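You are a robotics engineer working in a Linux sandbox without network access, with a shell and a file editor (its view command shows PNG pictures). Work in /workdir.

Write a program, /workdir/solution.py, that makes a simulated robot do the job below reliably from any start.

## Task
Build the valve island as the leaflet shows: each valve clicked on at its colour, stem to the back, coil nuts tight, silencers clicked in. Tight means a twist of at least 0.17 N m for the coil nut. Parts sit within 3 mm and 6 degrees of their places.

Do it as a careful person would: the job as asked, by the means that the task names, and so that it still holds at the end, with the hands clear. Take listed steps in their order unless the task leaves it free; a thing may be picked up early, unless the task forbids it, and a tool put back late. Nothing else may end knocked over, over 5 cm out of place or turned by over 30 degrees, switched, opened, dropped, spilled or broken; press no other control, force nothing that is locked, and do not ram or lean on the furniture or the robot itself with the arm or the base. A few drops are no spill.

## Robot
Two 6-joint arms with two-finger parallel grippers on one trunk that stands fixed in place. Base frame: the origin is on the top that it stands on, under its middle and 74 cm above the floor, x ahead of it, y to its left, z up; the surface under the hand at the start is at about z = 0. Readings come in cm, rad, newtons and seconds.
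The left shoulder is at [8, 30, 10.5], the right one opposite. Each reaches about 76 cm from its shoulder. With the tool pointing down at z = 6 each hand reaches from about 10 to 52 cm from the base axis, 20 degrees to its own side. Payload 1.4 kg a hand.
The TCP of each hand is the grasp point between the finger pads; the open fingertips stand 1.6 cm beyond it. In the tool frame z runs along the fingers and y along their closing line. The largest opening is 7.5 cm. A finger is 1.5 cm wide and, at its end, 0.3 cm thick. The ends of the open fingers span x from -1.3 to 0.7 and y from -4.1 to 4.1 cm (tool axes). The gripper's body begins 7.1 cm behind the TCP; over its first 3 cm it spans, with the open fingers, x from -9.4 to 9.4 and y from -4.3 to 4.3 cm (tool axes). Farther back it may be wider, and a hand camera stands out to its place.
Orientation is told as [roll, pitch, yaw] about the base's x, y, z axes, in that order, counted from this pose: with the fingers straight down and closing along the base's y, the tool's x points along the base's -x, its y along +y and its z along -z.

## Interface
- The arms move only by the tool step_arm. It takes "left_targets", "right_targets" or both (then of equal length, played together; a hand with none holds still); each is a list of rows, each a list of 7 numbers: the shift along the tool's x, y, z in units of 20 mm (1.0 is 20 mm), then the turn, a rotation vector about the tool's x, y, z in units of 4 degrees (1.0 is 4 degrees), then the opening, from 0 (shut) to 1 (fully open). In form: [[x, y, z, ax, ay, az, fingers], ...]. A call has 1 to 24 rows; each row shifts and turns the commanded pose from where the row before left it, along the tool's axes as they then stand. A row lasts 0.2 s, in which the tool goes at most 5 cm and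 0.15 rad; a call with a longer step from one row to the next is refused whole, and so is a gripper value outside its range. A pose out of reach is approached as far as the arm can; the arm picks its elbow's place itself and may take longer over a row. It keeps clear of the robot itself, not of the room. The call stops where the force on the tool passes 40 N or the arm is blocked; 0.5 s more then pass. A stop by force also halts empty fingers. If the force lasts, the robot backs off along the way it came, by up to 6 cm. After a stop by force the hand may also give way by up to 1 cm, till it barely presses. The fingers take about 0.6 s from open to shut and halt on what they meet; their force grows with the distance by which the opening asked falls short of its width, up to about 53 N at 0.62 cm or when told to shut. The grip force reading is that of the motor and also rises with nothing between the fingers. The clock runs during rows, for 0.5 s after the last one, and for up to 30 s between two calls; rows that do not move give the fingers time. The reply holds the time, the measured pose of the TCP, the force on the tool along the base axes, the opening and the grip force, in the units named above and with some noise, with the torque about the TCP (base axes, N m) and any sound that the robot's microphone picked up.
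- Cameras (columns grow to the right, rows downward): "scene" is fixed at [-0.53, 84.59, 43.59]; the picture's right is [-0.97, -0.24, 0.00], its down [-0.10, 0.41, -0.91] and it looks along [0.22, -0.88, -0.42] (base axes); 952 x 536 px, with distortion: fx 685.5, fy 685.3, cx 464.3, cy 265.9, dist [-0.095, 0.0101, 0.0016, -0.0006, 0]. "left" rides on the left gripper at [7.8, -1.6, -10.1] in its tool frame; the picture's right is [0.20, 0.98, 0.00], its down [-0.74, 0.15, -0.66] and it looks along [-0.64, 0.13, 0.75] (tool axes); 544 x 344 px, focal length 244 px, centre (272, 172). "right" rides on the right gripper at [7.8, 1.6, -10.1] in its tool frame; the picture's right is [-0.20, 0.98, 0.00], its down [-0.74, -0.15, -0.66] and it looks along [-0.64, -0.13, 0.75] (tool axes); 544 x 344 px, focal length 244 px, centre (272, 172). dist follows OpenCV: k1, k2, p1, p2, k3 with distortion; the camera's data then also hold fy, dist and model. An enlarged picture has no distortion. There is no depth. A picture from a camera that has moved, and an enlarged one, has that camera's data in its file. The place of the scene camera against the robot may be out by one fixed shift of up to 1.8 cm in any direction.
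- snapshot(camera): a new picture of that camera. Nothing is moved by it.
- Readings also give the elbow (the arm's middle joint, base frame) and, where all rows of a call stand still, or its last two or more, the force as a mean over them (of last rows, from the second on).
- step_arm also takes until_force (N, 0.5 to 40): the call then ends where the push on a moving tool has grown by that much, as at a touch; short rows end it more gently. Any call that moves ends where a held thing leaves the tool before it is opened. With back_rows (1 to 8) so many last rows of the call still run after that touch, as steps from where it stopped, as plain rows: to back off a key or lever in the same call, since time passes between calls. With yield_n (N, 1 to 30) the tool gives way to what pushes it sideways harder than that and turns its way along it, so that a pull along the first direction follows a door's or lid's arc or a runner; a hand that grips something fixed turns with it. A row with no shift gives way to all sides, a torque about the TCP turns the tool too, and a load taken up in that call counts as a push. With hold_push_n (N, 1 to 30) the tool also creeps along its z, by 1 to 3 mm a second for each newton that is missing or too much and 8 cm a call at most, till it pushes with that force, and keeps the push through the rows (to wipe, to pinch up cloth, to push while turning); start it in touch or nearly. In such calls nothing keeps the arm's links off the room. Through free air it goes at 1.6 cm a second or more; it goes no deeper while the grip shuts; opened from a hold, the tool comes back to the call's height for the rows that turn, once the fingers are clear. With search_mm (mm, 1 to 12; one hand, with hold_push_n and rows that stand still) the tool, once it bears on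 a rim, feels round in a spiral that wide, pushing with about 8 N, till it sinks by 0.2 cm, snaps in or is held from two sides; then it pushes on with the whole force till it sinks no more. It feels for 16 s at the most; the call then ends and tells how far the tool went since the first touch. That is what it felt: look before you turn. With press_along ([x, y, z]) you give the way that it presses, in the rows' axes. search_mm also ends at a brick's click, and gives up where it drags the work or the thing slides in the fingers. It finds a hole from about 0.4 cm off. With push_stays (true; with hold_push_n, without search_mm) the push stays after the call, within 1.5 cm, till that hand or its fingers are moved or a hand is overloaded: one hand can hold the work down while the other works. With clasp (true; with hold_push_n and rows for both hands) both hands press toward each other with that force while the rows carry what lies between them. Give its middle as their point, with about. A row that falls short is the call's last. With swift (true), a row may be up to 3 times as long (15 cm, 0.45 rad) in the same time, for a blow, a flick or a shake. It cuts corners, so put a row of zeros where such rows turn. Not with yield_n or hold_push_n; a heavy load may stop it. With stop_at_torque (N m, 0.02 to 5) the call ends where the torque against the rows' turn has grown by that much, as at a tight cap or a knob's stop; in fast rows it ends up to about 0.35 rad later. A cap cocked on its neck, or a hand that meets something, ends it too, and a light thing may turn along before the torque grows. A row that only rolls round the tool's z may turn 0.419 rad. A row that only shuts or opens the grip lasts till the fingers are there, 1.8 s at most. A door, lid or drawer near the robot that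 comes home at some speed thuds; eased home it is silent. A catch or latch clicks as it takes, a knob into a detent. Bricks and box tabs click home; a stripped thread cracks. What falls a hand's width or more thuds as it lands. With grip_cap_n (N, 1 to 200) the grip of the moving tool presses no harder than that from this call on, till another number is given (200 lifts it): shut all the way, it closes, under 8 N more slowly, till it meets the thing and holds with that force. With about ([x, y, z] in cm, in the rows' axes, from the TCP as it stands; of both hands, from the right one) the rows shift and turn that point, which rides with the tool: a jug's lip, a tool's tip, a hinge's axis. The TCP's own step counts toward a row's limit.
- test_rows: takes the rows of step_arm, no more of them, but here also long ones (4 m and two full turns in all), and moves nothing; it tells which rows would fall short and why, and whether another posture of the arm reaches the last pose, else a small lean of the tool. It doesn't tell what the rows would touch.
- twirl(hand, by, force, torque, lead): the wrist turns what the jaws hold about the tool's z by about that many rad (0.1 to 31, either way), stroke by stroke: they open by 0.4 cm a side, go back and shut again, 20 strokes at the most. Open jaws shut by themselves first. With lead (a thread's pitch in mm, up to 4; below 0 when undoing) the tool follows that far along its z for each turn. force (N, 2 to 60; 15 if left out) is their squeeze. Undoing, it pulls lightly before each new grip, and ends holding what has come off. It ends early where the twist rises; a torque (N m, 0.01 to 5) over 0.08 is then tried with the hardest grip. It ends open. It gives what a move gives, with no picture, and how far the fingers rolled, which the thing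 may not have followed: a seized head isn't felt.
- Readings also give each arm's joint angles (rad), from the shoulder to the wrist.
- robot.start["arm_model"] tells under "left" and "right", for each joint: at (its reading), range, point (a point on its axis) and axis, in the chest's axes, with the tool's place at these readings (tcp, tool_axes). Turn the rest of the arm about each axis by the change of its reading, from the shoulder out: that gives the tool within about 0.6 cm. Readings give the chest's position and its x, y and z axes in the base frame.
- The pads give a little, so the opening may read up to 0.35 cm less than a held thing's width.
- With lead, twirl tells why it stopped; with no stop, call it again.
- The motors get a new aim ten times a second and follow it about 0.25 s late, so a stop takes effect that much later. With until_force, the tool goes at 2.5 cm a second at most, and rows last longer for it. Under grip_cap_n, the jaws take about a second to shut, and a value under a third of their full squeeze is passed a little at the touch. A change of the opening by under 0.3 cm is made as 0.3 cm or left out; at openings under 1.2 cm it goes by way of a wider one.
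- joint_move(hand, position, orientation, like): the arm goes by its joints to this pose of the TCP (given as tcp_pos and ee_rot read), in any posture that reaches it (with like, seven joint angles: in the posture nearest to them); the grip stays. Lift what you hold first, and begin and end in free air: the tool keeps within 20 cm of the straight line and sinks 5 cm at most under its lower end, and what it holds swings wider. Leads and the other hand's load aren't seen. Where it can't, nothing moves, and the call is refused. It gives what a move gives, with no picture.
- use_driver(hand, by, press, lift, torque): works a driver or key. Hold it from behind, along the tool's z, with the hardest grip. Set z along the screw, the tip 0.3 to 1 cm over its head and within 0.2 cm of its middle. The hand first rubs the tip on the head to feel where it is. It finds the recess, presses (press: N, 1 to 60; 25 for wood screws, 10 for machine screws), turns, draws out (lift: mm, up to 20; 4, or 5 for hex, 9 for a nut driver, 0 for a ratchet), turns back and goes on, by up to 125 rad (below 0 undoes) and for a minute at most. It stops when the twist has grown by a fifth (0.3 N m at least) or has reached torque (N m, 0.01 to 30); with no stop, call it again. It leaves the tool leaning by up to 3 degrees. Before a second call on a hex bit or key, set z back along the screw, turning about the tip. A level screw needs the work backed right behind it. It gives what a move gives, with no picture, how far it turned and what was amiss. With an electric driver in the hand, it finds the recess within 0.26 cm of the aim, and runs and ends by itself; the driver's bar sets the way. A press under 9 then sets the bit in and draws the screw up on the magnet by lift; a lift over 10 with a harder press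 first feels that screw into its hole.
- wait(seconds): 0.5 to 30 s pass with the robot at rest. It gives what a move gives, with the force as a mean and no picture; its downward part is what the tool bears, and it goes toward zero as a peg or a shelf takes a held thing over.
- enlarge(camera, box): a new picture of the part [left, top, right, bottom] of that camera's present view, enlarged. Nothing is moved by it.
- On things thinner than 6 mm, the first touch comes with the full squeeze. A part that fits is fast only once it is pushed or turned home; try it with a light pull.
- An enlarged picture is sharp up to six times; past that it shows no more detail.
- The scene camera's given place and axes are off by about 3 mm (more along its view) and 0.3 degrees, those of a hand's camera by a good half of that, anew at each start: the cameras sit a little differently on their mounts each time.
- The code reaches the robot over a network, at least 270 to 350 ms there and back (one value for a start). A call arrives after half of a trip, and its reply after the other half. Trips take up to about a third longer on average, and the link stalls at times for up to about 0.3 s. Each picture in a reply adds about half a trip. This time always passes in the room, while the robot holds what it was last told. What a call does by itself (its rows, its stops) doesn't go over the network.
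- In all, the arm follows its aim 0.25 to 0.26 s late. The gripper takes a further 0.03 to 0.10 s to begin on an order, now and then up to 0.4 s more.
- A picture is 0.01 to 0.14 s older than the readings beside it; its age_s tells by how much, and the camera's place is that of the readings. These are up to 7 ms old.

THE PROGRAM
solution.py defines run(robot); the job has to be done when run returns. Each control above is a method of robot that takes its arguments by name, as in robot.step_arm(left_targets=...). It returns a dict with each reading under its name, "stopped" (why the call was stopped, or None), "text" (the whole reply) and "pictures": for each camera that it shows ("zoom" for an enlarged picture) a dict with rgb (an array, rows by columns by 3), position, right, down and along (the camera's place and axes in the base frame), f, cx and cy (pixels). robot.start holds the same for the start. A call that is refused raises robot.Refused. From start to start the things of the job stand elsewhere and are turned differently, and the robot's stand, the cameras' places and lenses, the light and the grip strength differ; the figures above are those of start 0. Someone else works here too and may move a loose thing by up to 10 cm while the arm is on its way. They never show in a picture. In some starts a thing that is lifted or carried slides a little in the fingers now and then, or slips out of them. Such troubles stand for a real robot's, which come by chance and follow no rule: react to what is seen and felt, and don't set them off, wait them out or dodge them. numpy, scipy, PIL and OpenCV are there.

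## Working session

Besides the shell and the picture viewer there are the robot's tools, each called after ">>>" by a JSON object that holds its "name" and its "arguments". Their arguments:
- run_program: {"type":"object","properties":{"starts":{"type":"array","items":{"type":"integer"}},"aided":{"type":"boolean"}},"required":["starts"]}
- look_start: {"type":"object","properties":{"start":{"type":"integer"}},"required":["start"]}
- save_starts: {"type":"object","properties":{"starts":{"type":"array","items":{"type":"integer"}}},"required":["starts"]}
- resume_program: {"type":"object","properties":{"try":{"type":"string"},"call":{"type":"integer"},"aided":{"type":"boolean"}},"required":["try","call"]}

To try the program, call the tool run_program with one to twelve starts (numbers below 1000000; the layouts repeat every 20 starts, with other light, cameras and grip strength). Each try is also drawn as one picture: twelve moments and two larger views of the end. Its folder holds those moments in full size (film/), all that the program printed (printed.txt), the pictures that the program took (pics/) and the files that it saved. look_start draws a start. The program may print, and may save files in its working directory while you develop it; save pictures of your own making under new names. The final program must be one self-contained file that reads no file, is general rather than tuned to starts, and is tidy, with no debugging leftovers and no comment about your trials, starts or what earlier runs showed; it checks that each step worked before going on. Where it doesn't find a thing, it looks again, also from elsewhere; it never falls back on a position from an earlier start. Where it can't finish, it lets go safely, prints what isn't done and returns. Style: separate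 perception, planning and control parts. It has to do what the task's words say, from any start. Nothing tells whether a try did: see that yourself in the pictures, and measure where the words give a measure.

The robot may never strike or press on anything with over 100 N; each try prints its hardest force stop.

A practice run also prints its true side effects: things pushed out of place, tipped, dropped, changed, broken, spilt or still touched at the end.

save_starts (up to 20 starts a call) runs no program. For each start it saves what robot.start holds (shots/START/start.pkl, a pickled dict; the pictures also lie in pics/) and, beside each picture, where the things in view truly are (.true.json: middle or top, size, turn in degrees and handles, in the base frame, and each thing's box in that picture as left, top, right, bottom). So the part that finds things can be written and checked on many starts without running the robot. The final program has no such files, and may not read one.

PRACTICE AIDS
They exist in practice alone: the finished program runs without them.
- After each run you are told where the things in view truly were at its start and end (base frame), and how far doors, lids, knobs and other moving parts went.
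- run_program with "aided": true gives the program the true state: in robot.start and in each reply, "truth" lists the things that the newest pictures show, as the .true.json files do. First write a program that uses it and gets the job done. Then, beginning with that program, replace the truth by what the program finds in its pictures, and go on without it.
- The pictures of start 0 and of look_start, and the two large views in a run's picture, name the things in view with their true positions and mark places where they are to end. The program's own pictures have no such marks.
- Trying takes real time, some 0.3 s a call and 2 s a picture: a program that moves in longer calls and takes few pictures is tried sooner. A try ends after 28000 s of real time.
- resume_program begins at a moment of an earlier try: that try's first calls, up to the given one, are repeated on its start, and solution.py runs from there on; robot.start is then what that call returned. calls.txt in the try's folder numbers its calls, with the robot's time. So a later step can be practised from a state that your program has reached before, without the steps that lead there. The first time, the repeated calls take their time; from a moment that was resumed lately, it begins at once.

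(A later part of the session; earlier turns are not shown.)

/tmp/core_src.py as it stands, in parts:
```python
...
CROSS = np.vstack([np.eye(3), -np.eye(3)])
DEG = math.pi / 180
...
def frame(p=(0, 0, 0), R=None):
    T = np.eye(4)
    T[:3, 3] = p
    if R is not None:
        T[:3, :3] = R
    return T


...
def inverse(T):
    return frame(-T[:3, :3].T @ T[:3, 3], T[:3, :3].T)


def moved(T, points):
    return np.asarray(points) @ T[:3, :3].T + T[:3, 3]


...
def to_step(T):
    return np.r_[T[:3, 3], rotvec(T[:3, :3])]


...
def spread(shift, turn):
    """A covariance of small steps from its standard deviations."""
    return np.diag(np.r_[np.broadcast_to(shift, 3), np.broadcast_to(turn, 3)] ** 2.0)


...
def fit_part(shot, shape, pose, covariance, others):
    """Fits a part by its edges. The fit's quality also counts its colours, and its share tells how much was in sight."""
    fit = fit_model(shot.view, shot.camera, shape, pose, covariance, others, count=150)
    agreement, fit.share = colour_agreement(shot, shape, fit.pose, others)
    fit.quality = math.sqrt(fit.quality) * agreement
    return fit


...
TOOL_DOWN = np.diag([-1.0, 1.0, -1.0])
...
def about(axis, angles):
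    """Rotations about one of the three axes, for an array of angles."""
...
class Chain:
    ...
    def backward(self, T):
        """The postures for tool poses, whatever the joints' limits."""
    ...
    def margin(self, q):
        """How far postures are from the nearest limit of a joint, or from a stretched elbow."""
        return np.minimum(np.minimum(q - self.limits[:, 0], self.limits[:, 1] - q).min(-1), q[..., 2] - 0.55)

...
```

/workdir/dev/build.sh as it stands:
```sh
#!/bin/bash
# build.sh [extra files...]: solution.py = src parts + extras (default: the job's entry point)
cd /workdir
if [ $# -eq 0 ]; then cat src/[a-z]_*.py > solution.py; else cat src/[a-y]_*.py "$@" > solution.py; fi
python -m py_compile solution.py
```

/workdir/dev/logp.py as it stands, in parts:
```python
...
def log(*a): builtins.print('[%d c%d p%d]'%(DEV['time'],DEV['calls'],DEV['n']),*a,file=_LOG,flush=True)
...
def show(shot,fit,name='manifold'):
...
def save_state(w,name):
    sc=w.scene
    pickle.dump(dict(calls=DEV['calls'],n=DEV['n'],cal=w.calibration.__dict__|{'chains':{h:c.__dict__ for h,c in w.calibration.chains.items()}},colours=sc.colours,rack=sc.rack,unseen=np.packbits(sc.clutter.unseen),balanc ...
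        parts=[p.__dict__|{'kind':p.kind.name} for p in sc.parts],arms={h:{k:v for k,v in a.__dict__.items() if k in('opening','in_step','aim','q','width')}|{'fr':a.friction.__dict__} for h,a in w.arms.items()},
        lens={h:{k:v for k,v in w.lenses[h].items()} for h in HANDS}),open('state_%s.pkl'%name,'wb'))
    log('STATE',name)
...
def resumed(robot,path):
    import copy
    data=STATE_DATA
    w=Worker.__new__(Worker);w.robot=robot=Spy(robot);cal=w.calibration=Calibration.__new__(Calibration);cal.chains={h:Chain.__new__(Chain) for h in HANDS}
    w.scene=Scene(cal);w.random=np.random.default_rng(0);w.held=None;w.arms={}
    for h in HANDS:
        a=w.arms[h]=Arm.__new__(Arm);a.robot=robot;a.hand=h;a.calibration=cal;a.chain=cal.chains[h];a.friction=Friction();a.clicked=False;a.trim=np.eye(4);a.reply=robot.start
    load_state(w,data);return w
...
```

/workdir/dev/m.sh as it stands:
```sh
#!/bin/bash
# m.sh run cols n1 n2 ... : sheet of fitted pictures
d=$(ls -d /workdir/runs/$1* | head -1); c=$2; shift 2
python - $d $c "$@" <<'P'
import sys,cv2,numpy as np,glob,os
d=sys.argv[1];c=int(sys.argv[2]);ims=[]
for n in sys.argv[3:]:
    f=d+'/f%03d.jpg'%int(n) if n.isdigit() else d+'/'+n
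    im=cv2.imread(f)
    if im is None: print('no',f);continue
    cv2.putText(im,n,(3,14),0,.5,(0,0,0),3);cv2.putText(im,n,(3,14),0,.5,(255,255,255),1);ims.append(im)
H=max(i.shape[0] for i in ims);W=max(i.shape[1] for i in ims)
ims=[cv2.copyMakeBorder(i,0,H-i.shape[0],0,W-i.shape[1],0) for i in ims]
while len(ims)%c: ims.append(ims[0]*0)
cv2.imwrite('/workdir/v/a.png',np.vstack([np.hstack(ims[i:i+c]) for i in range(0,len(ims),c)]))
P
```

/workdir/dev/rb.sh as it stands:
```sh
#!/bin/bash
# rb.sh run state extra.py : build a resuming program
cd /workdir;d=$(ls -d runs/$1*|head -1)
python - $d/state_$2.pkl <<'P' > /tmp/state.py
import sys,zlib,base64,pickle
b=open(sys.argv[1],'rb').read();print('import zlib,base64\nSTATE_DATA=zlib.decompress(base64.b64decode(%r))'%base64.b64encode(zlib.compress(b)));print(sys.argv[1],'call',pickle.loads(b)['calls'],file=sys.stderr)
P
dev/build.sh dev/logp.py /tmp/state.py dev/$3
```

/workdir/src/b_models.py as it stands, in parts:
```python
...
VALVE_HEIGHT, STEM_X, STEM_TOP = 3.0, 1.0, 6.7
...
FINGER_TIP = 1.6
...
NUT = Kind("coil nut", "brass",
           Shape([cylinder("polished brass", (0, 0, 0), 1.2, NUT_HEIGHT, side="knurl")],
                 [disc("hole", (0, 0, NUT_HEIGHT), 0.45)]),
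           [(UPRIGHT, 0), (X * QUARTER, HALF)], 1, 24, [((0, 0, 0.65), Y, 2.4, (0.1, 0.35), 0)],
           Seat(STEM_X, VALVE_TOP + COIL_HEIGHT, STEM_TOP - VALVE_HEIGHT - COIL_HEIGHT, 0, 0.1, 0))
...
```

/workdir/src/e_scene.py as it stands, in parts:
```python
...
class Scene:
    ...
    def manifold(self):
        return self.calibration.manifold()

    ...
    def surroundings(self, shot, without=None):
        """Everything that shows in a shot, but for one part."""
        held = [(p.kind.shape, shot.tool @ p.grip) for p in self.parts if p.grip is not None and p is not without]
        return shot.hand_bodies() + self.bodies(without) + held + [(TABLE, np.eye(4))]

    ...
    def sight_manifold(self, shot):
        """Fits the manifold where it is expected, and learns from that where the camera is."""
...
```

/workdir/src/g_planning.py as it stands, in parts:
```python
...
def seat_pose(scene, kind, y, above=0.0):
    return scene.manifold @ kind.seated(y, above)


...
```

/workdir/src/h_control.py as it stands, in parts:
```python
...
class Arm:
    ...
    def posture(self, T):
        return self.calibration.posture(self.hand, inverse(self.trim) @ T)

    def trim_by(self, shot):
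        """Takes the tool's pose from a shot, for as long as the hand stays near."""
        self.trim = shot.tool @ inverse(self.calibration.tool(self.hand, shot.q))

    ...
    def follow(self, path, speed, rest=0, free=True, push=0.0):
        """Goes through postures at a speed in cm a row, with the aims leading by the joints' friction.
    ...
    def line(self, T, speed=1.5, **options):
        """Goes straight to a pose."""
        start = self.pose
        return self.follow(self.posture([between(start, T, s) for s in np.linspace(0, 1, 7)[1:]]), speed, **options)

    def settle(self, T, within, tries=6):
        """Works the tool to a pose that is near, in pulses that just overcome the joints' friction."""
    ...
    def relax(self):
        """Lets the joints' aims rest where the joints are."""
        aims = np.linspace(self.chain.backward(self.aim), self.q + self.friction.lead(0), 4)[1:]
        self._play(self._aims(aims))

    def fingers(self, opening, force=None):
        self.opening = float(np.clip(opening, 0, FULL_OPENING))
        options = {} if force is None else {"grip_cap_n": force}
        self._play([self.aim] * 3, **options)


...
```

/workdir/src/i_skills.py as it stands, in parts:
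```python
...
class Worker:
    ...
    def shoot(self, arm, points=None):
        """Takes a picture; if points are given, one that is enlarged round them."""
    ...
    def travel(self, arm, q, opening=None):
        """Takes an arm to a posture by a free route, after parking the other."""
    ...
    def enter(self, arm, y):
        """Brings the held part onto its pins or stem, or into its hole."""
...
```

```bash
cd /workdir; cat > dev/e6.py <<'E'
def over_stem(sc,y,tip,yaws):
    return np.array([sc.manifold@frame((STEM_X,y,tip+FINGER_TIP),about(2,a)@TOOL_DOWN) for a in np.atleast_1d(yaws)])
def tr(name,c):
    o=[o for o in DEV['truth'] if name in o['name']]
    o=min(o,key=lambda o:np.linalg.norm(np.array(o['centre'])[:2]-c[:2]));return '%s %s y%s t%s'%(name,o['centre'],o['yaw'],o['tilt'])
def run(robot):
    w=resumed(robot,'');sc=w.scene;arm=w.arms['left'];y=5.8
    log('tool',arm.chain.tool,arm.chain.signs)
    seat=seat_pose(sc,NUT,y);c=seat[:3,3]
    yaws=np.arange(-4,4,.05);q=arm.posture(over_stem(sc,y,9.3,yaws));ok=arm.chain.margin(q)>.2
    mid=yaws[np.argmin(np.abs(q[:,5])+(np.abs(yaws)>3))];log('mid',mid,arm.chain.margin(q).round(2)[::8])
    a0,a1=mid+1.6,mid-1.6
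    T=over_stem(sc,y,11,a0)[0];w.travel(arm,arm.posture(T))
    w.enter(arm,y)
    def st(tag):
        P=inverse(sc.manifold)@arm.pose
        log(tag,P[:3,3]-(STEM_X,y,FINGER_TIP),'tilt',P[:2,2]*57,'lead',(arm.chain.backward(arm.aim)-arm.q)*1000,'F',arm.reply['left_ft_force'],'T',arm.reply['left_torque'],'w',arm.width)
    st('entered');tip=(inverse(sc.manifold)@arm.pose)[2,3]-FINGER_TIP
    arm.relax();arm.fingers(0,25)
    for k in range(10):
        for b0,b1 in zip(np.linspace(a0,a1,3),np.linspace(a0,a1,3)[1:]):
            arm.follow(arm.posture(over_stem(sc,y,tip-.1,np.linspace(b0,b1,12)[1:])),2.2,free=False);st(' turn')
        arm.relax();arm.fingers(5.2);st(' open')
        if w.held: nut=w.held;w.held=None;nut.grip=None;nut.pose=seat_pose(sc,NUT,y,.5)
        arm.follow(arm.posture(over_stem(sc,y,tip+.2,np.linspace(a1,a0,24)[1:])),3.2,rest=1);st(' back')
        shot=w.shoot(arm,moved(seat,CROSS*(4,7,4)));ok=sc.sight_manifold(shot);old=arm.pose;arm.trim_by(shot);log(' trim',ok,(arm.pose-old)[:3,3])
        fit=fit_part(shot,NUT.shape,nut.pose,spread((.1,.1,.3),1*DEG),sc.surroundings(shot,nut));show(shot,fit,'coil nut')
        log(k,'fit q %.2f'%fit.quality,to_step(inverse(seat_pose(sc,NUT,y))@fit.pose)[:3],tr('nut',c),tr('coil',c-X*0),tr('red valve',c))
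        h=[o for o in DEV['truth'] if 'nut' in o['name']];h=min(h,key=lambda o:np.linalg.norm(np.array(o['centre'])[:2]-c[:2]))['centre'][2]
        nut.pose=seat_pose(sc,NUT,y,h-9.45);tip=h-.25
        T=over_stem(sc,y,tip,a0)[0];arm.line(T,.5);arm.settle(T,.1,tries=3);st(' ready')
        arm.fingers(0,25);st(' shut')
E
sed -i "s/tr('coil',c-X\*0)/tr('solenoid',c)/" dev/e6.py; dev/rb.sh 020 nut e6.py
```

```text
runs/020_start10/state_nut.pkl call 339
```

>>> {"name": "resume_program", "arguments": {"try": "020_start10", "call": 339, "aided": true}}

```text
start 10: the program ran to its end; ended at 1040 s after 108 calls; force stops 0; side effects: island nut0 is still touched; picture: runs/022_start10/film.png
truly, at the start (base frame, cm): black gasket middle [43.2, 18.8, 1.6], turned -90.0 degrees; solenoid coil middle [11.4, -9.3, 1.4], turned -30.0 degrees; black gasket middle [43.2, 12.8, 1.6], turned -90.0 degrees; solenoid coil middle [30.1, -11.6, 1.4], turned 71.0 degrees; black gasket middle [43.2, 6.8, 1.6], turned -90.0 degrees; solenoid coil middle [36.2, -5.1, 1.4], turned 145.0 degrees; red valve middle [33.1, 7.1, 1.6], turned 32.0 degrees; coil nut middle [17.2, 10.6, 0.7], turned 7.0 degrees; yellow valve middle [26.0, 27.3, 3.4], turned -64.0 degrees; coil nut middle [36.5, 22.5, 0.7], turned -172.0 degrees; blue valve middle [34.2, 15.8, 3.4], turned -81.0 degrees; coil nut middle [34.6, 29.4, 0.7], turned 117.0 degrees; silencer middle [43.2, 0.8, 2.9], turned -90.0 degrees; silencer middle [37.6, -14.6, 0.9], turned -110.0 degrees; new element middle [20.7, -29.0, 1.7], turned -90.0 degrees; filter bowl middle [20.7, -42.0, 8.2], turned -90.0 degrees
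truly, at the end (base frame, cm): black gasket middle [24.2, 2.0, 2.8], turned -90.0 degrees; solenoid coil middle [25.2, 1.9, 7.4], turned -90.0 degrees; black gasket middle [24.2, 13.6, 2.8], turned -90.0 degrees; solenoid coil middle [25.2, 7.8, 7.4], turned -90.0 degrees; black gasket middle [24.2, 7.8, 2.8], turned -90.0 degrees; solenoid coil middle [25.2, 13.6, 7.4], turned -90.0 degrees; red valve middle [24.2, 13.6, 6.4], turned -90.0 degrees; coil nut middle [25.2, 13.7, 9.6], turned 164.0 degrees; yellow valve middle [24.2, 7.8, 6.4], turned -90.0 degrees; coil nut middle [36.5, 22.5, 0.7], turned -172.0 degrees; blue valve middle [24.2, 2.0, 6.4], turned -90.0 degrees; coil nut middle [34.6, 29.4, 0.7], turned 117.0 degrees; silencer middle [43.2, 0.8, 2.9], turned -90.0 degrees; silencer middle [37.6, -14.6, 0.9], turned -110.0 degrees; baffle nut middle [20.7, -42.0, 9.4], turned -90.0 degrees; filter bowl middle [20.7, -42.0, 8.2], turned -90.0 degrees
```

```bash
cd /workdir; d=$(ls -d runs/022*); cut -c1-230 $d/log.txt; cat $d/printed.txt | tail
```

```text
[0 c339 p81] tool [ 4.4   0.01 16.63] [-1.  1.  1.  1.  1.  1.]
[0 c339 p81] mid -0.7000000000000117 [-0.91 -0.77 -0.3   0.14  0.28  0.29  0.29  0.29  0.28  0.29  0.29  0.29  0.29  0.28 -0.11 -0.57 -1.05 -0.63 -0.17  0.27]
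[743 c341 p82]   grip q 0.87 0.86 share 0.96 [-0.02  0.03  0.03 -0.14  0.22 -0.02]
[751 c346 p83]   grip q 0.84 0.84 share 0.96 [ 0.01  0.   -0.02 -0.01  0.2  -0.  ]
[751 c346 p83]   over [0.07 0.1  1.27 0.12 0.04 0.  ] TRUTH [25.2, 13.6, 11.0] yaw 175.0 tilt 2 err [ 0.11  0.3  -0.28]
[759 c350 p83]   entered [ 0.06  0.17  0.25  0.69  0.2  -0.  ] [0.5, 0.6, 7.2]
[759 c350 p83] entered [-0.06 -0.24  9.49] tilt [-1.44 -1.31] lead [ -2.3   24.4   25.11 -14.56  11.21   1.86] F [0.5, 0.6, 7.2] T [0.09, -0.01, -0.01] w 2.24
[767 c353 p83]  turn [-0.18  0.02  9.56] tilt [-0.51 -0.02] lead [  2.6   20.54 -17.49  -5.92 -10.07 -21.98] F [-2.8, 2.4, -1.7] T [0.06, -0.06, 0.06] w 2.26
[772 c354 p83]  turn [0.18 0.06 9.54] tilt [0.6  0.01] lead [  2.27  -6.06  14.8    7.59 -24.51 -24.54] F [2.3, -1.9, 2.7] T [0.01, 0.0, 0.1] w 2.24
[775 c356 p83]  open [0.31 0.05 9.56] tilt [0.76 0.01] lead [-1.49  5.47 -4.33 -4.55 -9.29  5.68] F [0.9, 0.2, -0.4] T [0.01, -0.04, 0.02] w 5.24
[784 c358 p83]  back [-0.1   0.07  9.72] tilt [-0.26  0.17] lead [-7.73 -7.62 12.66 -0.69  1.89 13.65] F [2.9, -1.5, 1.2] T [-0.03, 0.03, -0.02] w 5.24
[784 c359 p84]  trim True [-0.03 -0.06 -0.01]
[784 c359 p84] 0 fit q 0.75 [ 0.05 -0.02  0.43] nut [25.2, 13.6, 10.0] y-10.0 t1 solenoid [25.3, 13.6, 7.4] y-90.0 t1 red valve [24.2, 13.6, 6.4] y-90.0 t1
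[788 c361 p84]  ready [-0.01 -0.08  9.79] tilt [ 0.08 -0.2 ] lead [-5.15  5.45 -0.36 -9.07 -4.93  1.41] F [1.0, -0.6, 0.6] T [0.04, -0.01, -0.02] w 5.24
[791 c362 p84]  shut [ 0.05 -0.12  9.79] tilt [ 0.26 -0.34] lead [-4.91  6.48 -1.38 -5.13 -4.44  0.75] F [0.4, 0.4, 0.4] T [0.02, -0.01, -0.04] w 2.15
[796 c363 p84]  turn [-0.02 -0.11  9.78] tilt [-0.09 -0.41] lead [  1.84  20.97 -11.2   -2.84  -9.54 -21.21] F [-2.2, 1.8, 0.8] T [0.02, -0.05, 0.07] w 2.15
[801 c364 p84]  turn [ 0.07 -0.14  9.81] tilt [ 0.15 -0.78] lead [  2.31  -5.27  16.88   3.69  -9.42 -22.3 ] F [2.2, -3.2, 2.3] T [-0.02, -0.1, 0.11] w 2.15
[804 c366 p84]  open [ 0.14 -0.12  9.8 ] tilt [ 0.15 -0.78] lead [-1.61  4.73 -1.38 -8.98 -6.58  4.83] F [-1.1, 0.7, -0.7] T [0.02, -0.03, -0.05] w 5.15
[812 c368 p84]  back [0.11 0.09 9.95] tilt [-0.02  0.02] lead [-2.15 -9.41 13.07 -1.23  2.55 14.09] F [1.2, -1.8, 1.1] T [-0.04, -0.02, -0.04] w 5.15
[812 c369 p85]  trim True [0.03 0.   0.01]
[812 c369 p85] 1 fit q 0.77 [0.04 0.02 0.36] nut [25.2, 13.6, 10.0] y162.0 t0 solenoid [25.2, 13.6, 7.4] y-90.0 t0 red valve [24.2, 13.6, 6.4] y-90.0 t0
[814 c370 p85]  ready [ 0.06 -0.02  9.72] tilt [-0.02 -0.02] lead [  2.07 -10.91  13.04 -17.25 -15.46   9.29] F [4.0, -1.8, 1.7] T [0.06, 0.02, -0.03] w 5.15
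[817 c371 p85]  shut [ 0.15 -0.08  9.74] tilt [ 0.25 -0.23] lead [  2.43  -9.09  12.47 -12.61 -14.77   6.8 ] F [3.1, -0.5, 0.8] T [0.01, 0.02, 0.01] w 2.15
[822 c372 p85]  turn [ 0.09 -0.16  9.71] tilt [ 0.09 -0.53] lead [  5.74  18.69 -11.65   2.46  -9.39 -20.38] F [-2.5, 3.3, 0.8] T [0.04, -0.1, 0.08] w 2.15
[827 c373 p85]  turn [ 0.03 -0.18  9.74] tilt [-0.01 -0.95] lead [  5.66  -6.71  15.08   5.83  -5.02 -17.19] F [2.3, -2.5, 2.4] T [-0.05, -0.07, 0.08] w 2.15
[830 c375 p85]  open [ 0.08 -0.19  9.74] tilt [ 0.08 -1.03] lead [ 0.6   4.69 -1.72 -7.21 -6.67  5.36] F [1.3, 0.3, 0.7] T [0.03, -0.02, -0.01] w 5.15
[839 c377 p85]  back [ 0.05 -0.09  9.93] tilt [0.3  0.01] lead [ -6.77 -10.16  12.64   3.31  -0.28   9.2 ] F [2.3, -2.4, 1.1] T [-0.03, 0.01, -0.04] w 5.15
[839 c378 p86]  trim True [-0.02  0.01 -0.02]
[839 c378 p86] 2 fit q 0.80 [0.06 0.08 0.26] nut [25.2, 13.6, 9.9] y-19.0 t0 solenoid [25.2, 13.6, 7.4] y-90.0 t0 red valve [24.2, 13.6, 6.4] y-90.0 t0
[841 c379 p86]  ready [-0.05  0.05  9.55] tilt [-0.39 -0.2 ] lead [ -1.28  17.88   7.92 -13.52 -10.52  -8.21] F [-1.9, -1.0, 2.2] T [0.03, -0.01, 0.06] w 5.15
[844 c380 p86]  shut [ 0.11 -0.08  9.47] tilt [-0.09 -0.29] lead [ -3.27  14.42   8.2   -5.13 -11.85  -8.07] F [0.5, -0.1, 3.1] T [0.03, -0.01, 0.02] w 2.16
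[849 c381 p86]  turn [ 0.02 -0.14  9.52] tilt [-0.17 -0.28] lead [  3.51  14.83 -14.85   5.05  -5.2  -20.52] F [-2.1, 2.8, -2.7] T [0.03, -0.06, 0.09] w 2.16
[854 c382 p86]  turn [ 0.03 -0.12  9.54] tilt [-0.09 -0.59] lead [  4.92 -10.7   10.63   9.34  -3.08 -21.78] F [2.6, -2.7, -0.2] T [0.01, -0.07, 0.07] w 2.16
[857 c384 p86]  open [ 0.08 -0.15  9.52] tilt [-0.14 -0.57] lead [-0.25  1.74 -2.91 -5.1  -5.02  6.34] F [-0.8, 1.4, -1.5] T [0.02, -0.01, -0.04] w 5.16
[866 c386 p86]  back [ 0.1  -0.06  9.92] tilt [ 0.02 -0.16] lead [ -2.28 -13.65  14.46   3.02   2.47  15.72] F [2.7, -1.4, 1.0] T [-0.02, 0.03, -0.04] w 5.16
[866 c387 p87]  trim True [0.03 0.01 0.01]
[866 c387 p87] 3 fit q 0.75 [0.03 0.05 0.24] nut [25.2, 13.6, 9.8] y160.0 t0 solenoid [25.2, 13.6, 7.4] y-90.0 t0 red valve [24.2, 13.6, 6.4] y-90.0 t0
[870 c389 p87]  ready [-0.02 -0.02  9.47] tilt [-0.41  0.23] lead [-2.72 -2.41  1.22 -7.95 -3.36  1.92] F [0.2, -1.4, -0.5] T [0.05, -0.03, -0.01] w 5.16
[873 c390 p87]  shut [ 0.13 -0.07  9.46] tilt [-0.22  0.01] lead [-0.2  -3.57  1.7  -2.42 -1.74  2.54] F [0.8, 0.3, -0.6] T [0.0, 0.03, 0.0] w 2.16
[878 c391 p87]  turn [ 0.01 -0.08  9.47] tilt [-0.04 -0.42] lead [  4.43  13.05 -12.87   5.5   -3.6  -20.56] F [-2.4, 2.8, -0.4] T [-0.02, -0.04, 0.09] w 2.16
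[883 c392 p87]  turn [ 0.12 -0.06  9.51] tilt [-0.02 -0.71] lead [  8.2  -11.96  17.98   7.93  -1.55 -15.47] F [2.0, -2.6, 1.7] T [-0.05, -0.13, 0.09] w 2.16
[886 c394 p87]  open [ 0.17 -0.06  9.51] tilt [ 0.14 -0.7 ] lead [-1.71 -0.39  0.24 -5.29 -5.87  3.84] F [-0.9, 0.5, -0.1] T [0.04, 0.02, -0.01] w 5.16
[895 c396 p87]  back [-0.03  0.02  9.74] tilt [0.01 0.11] lead [ -4.99 -13.46  15.04   2.2    0.67  13.71] F [2.2, -1.2, 0.4] T [-0.06, 0.04, -0.04] w 5.16
[895 c397 p88]  trim True [-0.02 -0.02 -0.02]
[895 c397 p88] 4 fit q 0.73 [0.04 0.08 0.18] nut [25.2, 13.7, 9.8] y-20.0 t0 solenoid [25.2, 13.6, 7.4] y-90.0 t0 red valve [24.2, 13.6, 6.4] y-90.0 t0
[897 c398 p88]  ready [0.02 0.02 9.41] tilt [-0.05 -0.12] lead [ -2.15  -9.53   8.89 -11.52  -8.29  14.27] F [2.8, -2.8, 1.6] T [0.06, -0.02, -0.08] w 5.16
[900 c399 p88]  shut [ 0.13 -0.05  9.4 ] tilt [ 0.2  -0.25] lead [-2.42 -9.28  8.34 -6.23 -8.72 10.12] F [2.4, -1.2, 1.6] T [0.01, 0.04, -0.04] w 2.15
[905 c400 p88]  turn [ 0.07 -0.09  9.42] tilt [-0.11 -0.28] lead [  5.5    8.99 -13.65   5.    -3.37 -19.9 ] F [-2.5, 1.4, 0.0] T [0.03, -0.13, 0.04] w 2.15
[910 c401 p88]  turn [ 0.08 -0.08  9.46] tilt [-0.02 -0.78] lead [  7.14 -10.26   9.43  10.73   0.59 -11.92] F [1.8, -3.0, 1.9] T [-0.01, -0.15, 0.05] w 2.15
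[913 c403 p88]  open [ 0.1  -0.1   9.44] tilt [ 0.05 -0.69] lead [-2.66 -2.48 -1.98 -4.08 -5.78  3.18] F [-0.5, 1.2, -0.4] T [0.0, -0.04, -0.05] w 5.15
[922 c405 p88]  back [ 0.11 -0.09  9.8 ] tilt [ 0.07 -0.15] lead [ -3.15 -16.1   14.53   3.5    2.34  12.46] F [2.7, -1.7, 0.8] T [-0.02, 0.02, -0.04] w 5.15
[922 c406 p89]  trim True [-0.    0.01  0.  ]
[922 c406 p89] 5 fit q 0.75 [0.04 0.08 0.14] nut [25.2, 13.7, 9.7] y161.0 t0 solenoid [25.2, 13.6, 7.4] y-90.0 t0 red valve [24.2, 13.7, 6.4] y-90.0 t0
[924 c407 p89]  ready [0.03 0.02 9.54] tilt [-0.21  0.11] lead [ -1.04 -19.57  20.94 -18.31   2.57  -8.35] F [1.0, -1.1, 1.5] T [0.0, 0.03, 0.04] w 5.15
[927 c408 p89]  shut [ 0.11 -0.04  9.51] tilt [ 0.36 -0.2 ] lead [ -1.83 -13.75  14.93  -6.87   2.06  -4.82] F [2.7, -2.5, 1.8] T [0.0, 0.04, 0.03] w 2.16
[932 c409 p89]  turn [-0.   -0.05  9.51] tilt [ 0.08 -0.64] lead [  6.03  15.1   -9.49   4.2    0.1  -18.75] F [-1.2, 0.5, 0.3] T [0.02, -0.1, 0.08] w 2.15
[937 c410 p89]  turn [ 0.12 -0.04  9.54] tilt [ 0.61 -0.7 ] lead [  3.3   -9.7   19.26  10.63   1.82 -17.76] F [1.4, -3.1, 2.8] T [-0.06, -0.12, 0.06] w 2.15
[940 c412 p89]  open [ 0.17 -0.06  9.54] tilt [ 0.61 -0.71] lead [-0.23 -6.57  6.   -7.33 -2.32  6.1 ] F [0.5, -0.7, 0.1] T [0.0, -0.01, -0.03] w 5.15
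[949 c414 p89]  back [-0.15  0.03  9.51] tilt [-0.05  0.13] lead [ -6.33 -15.27  11.2    6.19   1.03  10.04] F [2.0, -1.8, 0.3] T [-0.02, -0.04, -0.02] w 5.15
[949 c415 p90]  trim True [ 0.04  0.02 -0.  ]
[949 c415 p90] 6 fit q 0.74 [0.07 0.08 0.05] nut [25.2, 13.6, 9.7] y-19.0 t0 solenoid [25.2, 13.6, 7.4] y-90.0 t0 red valve [24.2, 13.6, 6.4] y-90.0 t0
[950 c416 p90]  ready [ 0.02 -0.02  9.47] tilt [ 0.31 -0.02] lead [ -7.69  13.62   5.66 -13.32 -10.74 -10.77] F [-1.3, 0.9, 0.4] T [0.04, 0.02, 0.03] w 5.15
[954 c417 p90]  shut [ 0.15 -0.11  9.34] tilt [ 0.29 -0.15] lead [-6.61  7.99  5.33 -6.61 -8.61 -9.7 ] F [-1.2, 0.0, 1.3] T [0.07, 0.02, 0.04] w 2.16
[958 c418 p90]  turn [ 0.02 -0.05  9.37] tilt [-0.38 -0.27] lead [  4.4    9.96 -10.44   3.44  -2.78 -18.82] F [-3.4, 2.9, -1.4] T [-0.03, -0.06, 0.05] w 2.16
[963 c419 p90]  turn [ 0.13 -0.1   9.41] tilt [ 0.24 -0.37] lead [  1.22 -16.98  15.82  11.25  -9.88 -24.52] F [2.6, -2.3, 2.0] T [-0.04, -0.16, 0.07] w 2.15
[966 c421 p90]  open [ 0.23 -0.06  9.41] tilt [ 0.28 -0.42] lead [ 0.07 -0.8  -1.85 -2.47 -4.9   3.85] F [-0.1, 0.9, 0.0] T [0.01, -0.01, -0.06] w 5.15
[975 c423 p90]  back [ 0.13 -0.06  9.69] tilt [0.22 0.05] lead [ -7.79 -17.76  15.91   7.03  -1.77   7.67] F [2.5, -1.9, 1.3] T [-0.04, 0.02, -0.04] w 5.15
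[975 c424 p91]  trim True [-0.03 -0.02  0.01]
[975 c424 p91] 7 fit q 0.77 [ 0.07  0.09 -0.03] nut [25.2, 13.6, 9.6] y161.0 t0 solenoid [25.2, 13.6, 7.4] y-90.0 t0 red valve [24.2, 13.6, 6.4] y-90.0 t0
[978 c425 p91]  ready [-0.05 -0.    9.4 ] tilt [0.05 0.04] lead [ -9.66 -15.78  16.4  -15.12 -13.28 -12.81] F [1.8, -2.1, 1.5] T [0.02, 0.0, 0.02] w 5.15
[981 c426 p91]  shut [ 0.14 -0.06  9.31] tilt [ 0.52 -0.19] lead [ -8.05 -14.94  12.2   -2.59 -14.13 -12.95] F [1.9, -1.3, 0.3] T [0.05, 0.03, 0.01] w 2.15
[986 c427 p91]  turn [ 0.06 -0.12  9.31] tilt [-0.23 -0.24] lead [  0.74   8.45  -4.62   3.89  -7.38 -20.66] F [-2.0, 1.4, 0.9] T [0.05, -0.04, 0.09] w 2.15
[990 c428 p91]  turn [ 0.13 -0.08  9.33] tilt [ 0.04 -0.68] lead [  4.6  -14.44  19.43  11.69   5.11 -17.45] F [1.5, -3.8, 2.9] T [-0.02, -0.1, 0.06] w 2.15
[994 c430 p91]  open [ 0.18 -0.09  9.33] tilt [ 0.12 -0.68] lead [-5.42 -1.52  1.95 -3.01 -8.55  0.69] F [-0.4, -0.9, -0.6] T [0.01, 0.02, 0.01] w 5.15
[1003 c432 p91]  back [-0.04 -0.06  9.41] tilt [-0.6   0.05] lead [ -8.76 -25.7   18.44   4.86   2.99  11.61] F [2.9, -3.2, 0.7] T [0.01, -0.03, -0.04] w 5.15
[1003 c433 p92]  trim True [ 0.02 -0.03 -0.02]
[1003 c433 p92] 8 fit q 0.74 [ 0.05  0.07 -0.01] nut [25.2, 13.7, 9.6] y-19.0 t0 solenoid [25.2, 13.6, 7.4] y-90.0 t0 red valve [24.2, 13.6, 6.4] y-90.0 t0
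[1009 c437 p92]  ready [-0.06  0.02  9.29] tilt [-0.08 -0.21] lead [-6.65 -9.37  1.96 -1.47 -3.32 -3.48] F [0.6, -1.1, -0.9] T [-0.01, 0.01, -0.06] w 5.15
[1012 c438 p92]  shut [ 0.14 -0.09  9.29] tilt [ 0.42 -0.6 ] lead [-5.33 -8.04  0.94  9.17 -1.92 -1.95] F [0.2, -1.5, 0.6] T [0.02, 0.0, 0.0] w 2.15
[1017 c439 p92]  turn [ 0.01 -0.06  9.31] tilt [ 0.23 -0.76] lead [  3.22  12.6  -17.16  15.    -1.75 -23.45] F [-2.0, 1.5, -0.5] T [-0.01, -0.08, 0.08] w 2.15
[1022 c440 p92]  turn [ 0.15 -0.09  9.33] tilt [ 0.15 -0.75] lead [  4.63 -15.9   17.76  13.84  -2.84 -19.7 ] F [0.8, -2.4, 2.2] T [-0.01, -0.14, 0.07] w 2.15
[1025 c442 p92]  open [ 0.25 -0.06  9.33] tilt [ 0.27 -0.79] lead [-2.17 -6.63  1.08  1.03 -2.98  2.96] F [-0.6, -0.4, -0.7] T [-0.01, -0.02, -0.02] w 5.15
[1034 c444 p92]  back [0.1  0.04 9.45] tilt [0.09 0.15] lead [ -7.15 -22.03  15.36  10.52   2.37  15.31] F [2.6, -2.8, 1.2] T [-0.07, -0.02, -0.04] w 5.15
[1034 c445 p93]  trim True [ 0.    0.04 -0.  ]
[1034 c445 p93] 9 fit q 0.75 [ 0.03  0.07 -0.06] nut [25.2, 13.6, 9.5] y161.0 t0 solenoid [25.2, 13.6, 7.4] y-90.0 t0 red valve [24.2, 13.6, 6.4] y-90.0 t0
[1036 c446 p93]  ready [-0.04  0.02  9.26] tilt [-0.13  0.16] lead [ -2.66 -21.9   15.95 -10.43 -12.23   5.63] F [2.8, -1.4, 1.0] T [0.06, 0.01, -0.04] w 5.15
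[1039 c447 p93]  shut [ 0.15 -0.09  9.26] tilt [ 0.4  -0.17] lead [ -2.18 -19.57  13.8    0.35 -11.99   2.39] F [2.1, -0.4, 0.0] T [0.08, 0.09, -0.1] w 2.15
```

```bash
cd /workdir; python - <<'E'
s=open('dev/e6.py').read()
s=s.replace("for k in range(10):","for k in range(10):").replace("a0,a1=mid+1.6,mid-1.6","a0,a1=mid+1.75,mid-1.75")
s=s.replace("        arm.fingers(0,25);st(' shut')\n","        if k==9: save_state(w,'run');return\n        arm.fingers(0,25)\n")
s=s.replace(";st(' turn')","").replace(";st(' open')","").replace(";st(' back')","").replace(";st(' ready')","")
open('dev/e6.py','w').write(s)
E
dev/rb.sh 020 nut e6.py; dev/m.sh 022 2 84 93
```

```text
runs/020_start10/state_nut.pkl call 339
```

>>> {"name": "resume_program", "arguments": {"try": "020_start10", "call": 339, "aided": true}}

```text
start 10: the program ran to its end; ended at 1039 s after 105 calls; force stops 0; side effects: none; picture: runs/023_start10/film.png
truly, at the start (base frame, cm): black gasket middle [43.2, 18.8, 1.6], turned -90.0 degrees; solenoid coil middle [11.4, -9.3, 1.4], turned -30.0 degrees; black gasket middle [43.2, 12.8, 1.6], turned -90.0 degrees; solenoid coil middle [30.1, -11.6, 1.4], turned 71.0 degrees; black gasket middle [43.2, 6.8, 1.6], turned -90.0 degrees; solenoid coil middle [36.2, -5.1, 1.4], turned 145.0 degrees; red valve middle [33.1, 7.1, 1.6], turned 32.0 degrees; coil nut middle [17.2, 10.6, 0.7], turned 7.0 degrees; yellow valve middle [26.0, 27.3, 3.4], turned -64.0 degrees; coil nut middle [36.5, 22.5, 0.7], turned -172.0 degrees; blue valve middle [34.2, 15.8, 3.4], turned -81.0 degrees; coil nut middle [34.6, 29.4, 0.7], turned 117.0 degrees; silencer middle [43.2, 0.8, 2.9], turned -90.0 degrees; silencer middle [37.6, -14.6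, 0.9], turned -110.0 degrees; new element middle [20.7, -29.0, 1.7], turned -90.0 degrees; filter bowl middle [20.7, -42.0, 8.2], turned -90.0 degrees
truly, at the end (base frame, cm): black gasket middle [24.2, 2.0, 2.8], turned -90.0 degrees; solenoid coil middle [25.2, 1.9, 7.4], turned -90.0 degrees; black gasket middle [24.2, 13.6, 2.8], turned -90.0 degrees; solenoid coil middle [25.2, 7.8, 7.4], turned -90.0 degrees; black gasket middle [24.2, 7.8, 2.8], turned -90.0 degrees; solenoid coil middle [25.2, 13.6, 7.4], turned -91.0 degrees; red valve middle [24.2, 13.6, 6.4], turned -90.0 degrees; coil nut middle [25.2, 13.6, 9.5], turned -27.0 degrees; yellow valve middle [24.2, 7.8, 6.4], turned -90.0 degrees; coil nut middle [36.5, 22.5, 0.7], turned -172.0 degrees; blue valve middle [24.2, 2.0, 6.4], turned -90.0 degrees; coil nut middle [34.6, 29.4, 0.7], turned 117.0 degrees; silencer middle [43.2, 0.8, 2.9], turned -90.0 degrees; silencer middle [37.6, -14.6, 0.9], turned -110.0 degrees; baffle nut middle [20.7, -42.0, 9.4], turned -90.0 degrees; filter bowl middle [20.7, -42.0, 8.2], turned -90.0 degrees
```

View /workdir/v/a.png

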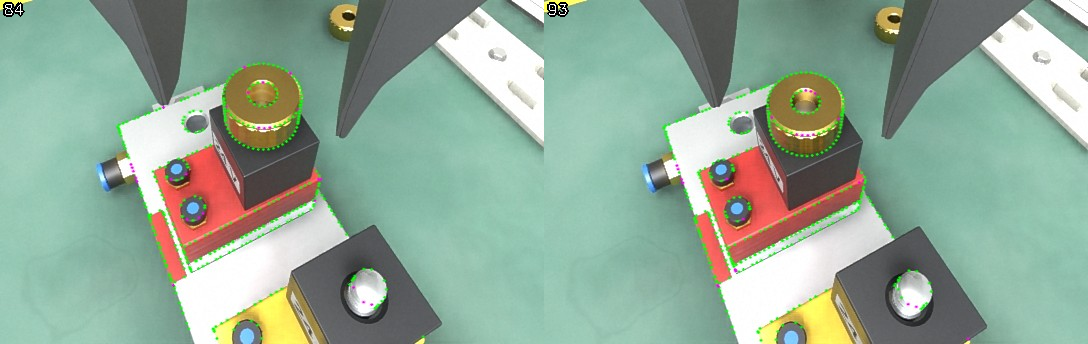

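```bash
cd /workdir; grep fit runs/023*/log.txt | cut -c1-120; cat > dev/e7.py <<'E'
def over_stem(sc,y,tip,yaws):
    return np.array([sc.manifold@frame((STEM_X,y,tip+FINGER_TIP),about(2,a)@TOOL_DOWN) for a in np.atleast_1d(yaws)])
def tr(name,c):
    o=[o for o in DEV['truth'] if name in o['name']]
    o=min(o,key=lambda o:np.linalg.norm(np.array(o['centre'])[:2]-c[:2]));return '%s %s y%s t%s'%(name,o['centre'],o['yaw'],o['tilt'])
def run(robot):
    w=resumed(robot,'');sc=w.scene;arm=w.arms['left'];y=5.8
    seat=seat_pose(sc,NUT,y);c=seat[:3,3];a0,a1=-.7+1.75,-.7-1.75;tip=9.25
    def st(tag):
        P=inverse(sc.manifold)@arm.pose
        log(tag,'q6 %.3f'%arm.q[5],P[:3,3]-(STEM_X,y,FINGER_TIP),'lead',(arm.chain.backward(arm.aim)-arm.q)*1000,'F',arm.reply['left_ft_force'],'T',arm.reply['left_torque'],'w',arm.width,arm.reply['left_grasp_force'])
    def look():
        shot=w.shoot(arm,moved(seat,CROSS*(4,7,4)));log(tr('nut',c),tr('solenoid',c),tr('red valve',c),[o for o in DEV['truth'] if 'nut' in o['name']][0]);return shot
    for grip in (25,25,200):
        shot=look();sc.sight_manifold(shot);arm.trim_by(shot)
        T=over_stem(sc,y,tip,a0)[0];arm.line(T,.5);arm.settle(T,.1,tries=3)
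        arm.fingers(0,grip)
        e=np.linspace(a0,a1,11)
        for n,(b0,b1) in enumerate(zip(e,e[1:])):
            arm.follow(arm.posture(over_stem(sc,y,tip-.1,np.linspace(b0,b1,4)[1:])),2.2,free=False);st(' turn')
            if n%3==0: look()
            if (arm.chain.backward(arm.aim)-arm.q)[5]<-.07 or grip==200 and n==3: break
        arm.relax();arm.fingers(5.2);st(' open')
        arm.follow(arm.posture(over_stem(sc,y,tip+.2,np.linspace(b1,a0,24)[1:])),3.2,rest=1)
    look()
E
dev/rb.sh 023 run e7.py
```

```text
[783 c358 p84] 0 fit q 0.79 [0.02 0.02 0.4 ] nut [25.2, 13.6, 10.0] y-18.0 t0 solenoid [25.2, 13.6, 7.4] y-91.0 t0 red v
[810 c367 p85] 1 fit q 0.78 [0.03 0.03 0.33] nut [25.2, 13.6, 9.9] y152.0 t0 solenoid [25.2, 13.6, 7.4] y-91.0 t0 red va
[839 c377 p86] 2 fit q 0.79 [0.03 0.07 0.27] nut [25.2, 13.6, 9.9] y-48.0 t0 solenoid [25.2, 13.6, 7.4] y-91.0 t0 red va
[868 c387 p87] 3 fit q 0.76 [0.02 0.06 0.24] nut [25.2, 13.7, 9.8] y108.0 t0 solenoid [25.2, 13.6, 7.4] y-91.0 t0 red va
[897 c397 p88] 4 fit q 0.77 [0.03 0.06 0.16] nut [25.2, 13.6, 9.8] y-92.0 t0 solenoid [25.2, 13.6, 7.4] y-91.0 t0 red va
[926 c407 p89] 5 fit q 0.78 [0.04 0.07 0.09] nut [25.2, 13.6, 9.7] y63.0 t0 solenoid [25.2, 13.6, 7.4] y-91.0 t0 red val
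[954 c416 p90] 6 fit q 0.78 [0.04 0.08 0.04] nut [25.2, 13.7, 9.7] y-138.0 t0 solenoid [25.2, 13.6, 7.4] y-91.0 t0 red v
[982 c425 p91] 7 fit q 0.77 [ 0.02  0.09 -0.03] nut [25.2, 13.6, 9.6] y18.0 t0 solenoid [25.2, 13.6, 7.4] y-91.0 t0 red 
[1009 c434 p92] 8 fit q 0.77 [ 0.04  0.09 -0.09] nut [25.2, 13.6, 9.5] y178.0 t0 solenoid [25.2, 13.6, 7.4] y-91.0 t0 re
[1037 c443 p93] 9 fit q 0.77 [ 0.03  0.05 -0.1 ] nut [25.2, 13.6, 9.5] y-27.0 t0 solenoid [25.2, 13.6, 7.4] y-91.0 t0 reruns/023_start10/state_run.pkl call 444
```

>>> {"name": "resume_program", "arguments": {"try": "023_start10", "call": 444, "aided": true}}

```text
start 10: the program ran to its end; ended at 1142 s after 53 calls; force stops 0; side effects: none; picture: runs/024_start10/film.png
truly, at the start (base frame, cm): black gasket middle [43.2, 18.8, 1.6], turned -90.0 degrees; solenoid coil middle [11.4, -9.3, 1.4], turned -30.0 degrees; black gasket middle [43.2, 12.8, 1.6], turned -90.0 degrees; solenoid coil middle [30.1, -11.6, 1.4], turned 71.0 degrees; black gasket middle [43.2, 6.8, 1.6], turned -90.0 degrees; solenoid coil middle [36.2, -5.1, 1.4], turned 145.0 degrees; red valve middle [33.1, 7.1, 1.6], turned 32.0 degrees; coil nut middle [17.2, 10.6, 0.7], turned 7.0 degrees; yellow valve middle [26.0, 27.3, 3.4], turned -64.0 degrees; coil nut middle [36.5, 22.5, 0.7], turned -172.0 degrees; blue valve middle [34.2, 15.8, 3.4], turned -81.0 degrees; coil nut middle [34.6, 29.4, 0.7], turned 117.0 degrees; silencer middle [43.2, 0.8, 2.9], turned -90.0 degrees; silencer middle [37.6, -14.6, 0.9], turned -110.0 degrees; new element middle [20.7, -29.0, 1.7], turned -90.0 degrees; filter bowl middle [20.7, -42.0, 8.2], turned -90.0 degrees
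truly, at the end (base frame, cm): black gasket middle [24.2, 2.0, 2.8], turned -90.0 degrees; solenoid coil middle [25.2, 1.9, 7.4], turned -90.0 degrees; black gasket middle [24.2, 13.6, 2.8], turned -90.0 degrees; solenoid coil middle [25.2, 7.8, 7.4], turned -90.0 degrees; black gasket middle [24.2, 7.8, 2.8], turned -90.0 degrees; solenoid coil middle [25.2, 13.5, 7.4], turned -92.0 degrees; red valve middle [24.2, 13.6, 6.4], turned -91.0 degrees; coil nut middle [25.2, 13.6, 9.4], turned 149.0 degrees; yellow valve middle [24.2, 7.8, 6.4], turned -90.0 degrees; coil nut middle [36.5, 22.5, 0.7], turned -172.0 degrees; blue valve middle [24.2, 2.0, 6.4], turned -90.0 degrees; coil nut middle [34.6, 29.4, 0.7], turned 117.0 degrees; silencer middle [43.2, 0.8, 2.9], turned -90.0 degrees; silencer middle [37.6, -14.6, 0.9], turned -110.0 degrees; baffle nut middle [20.7, -42.0, 9.4], turned -90.0 degrees; filter bowl middle [20.7, -42.0, 8.2], turned -90.0 degrees
```

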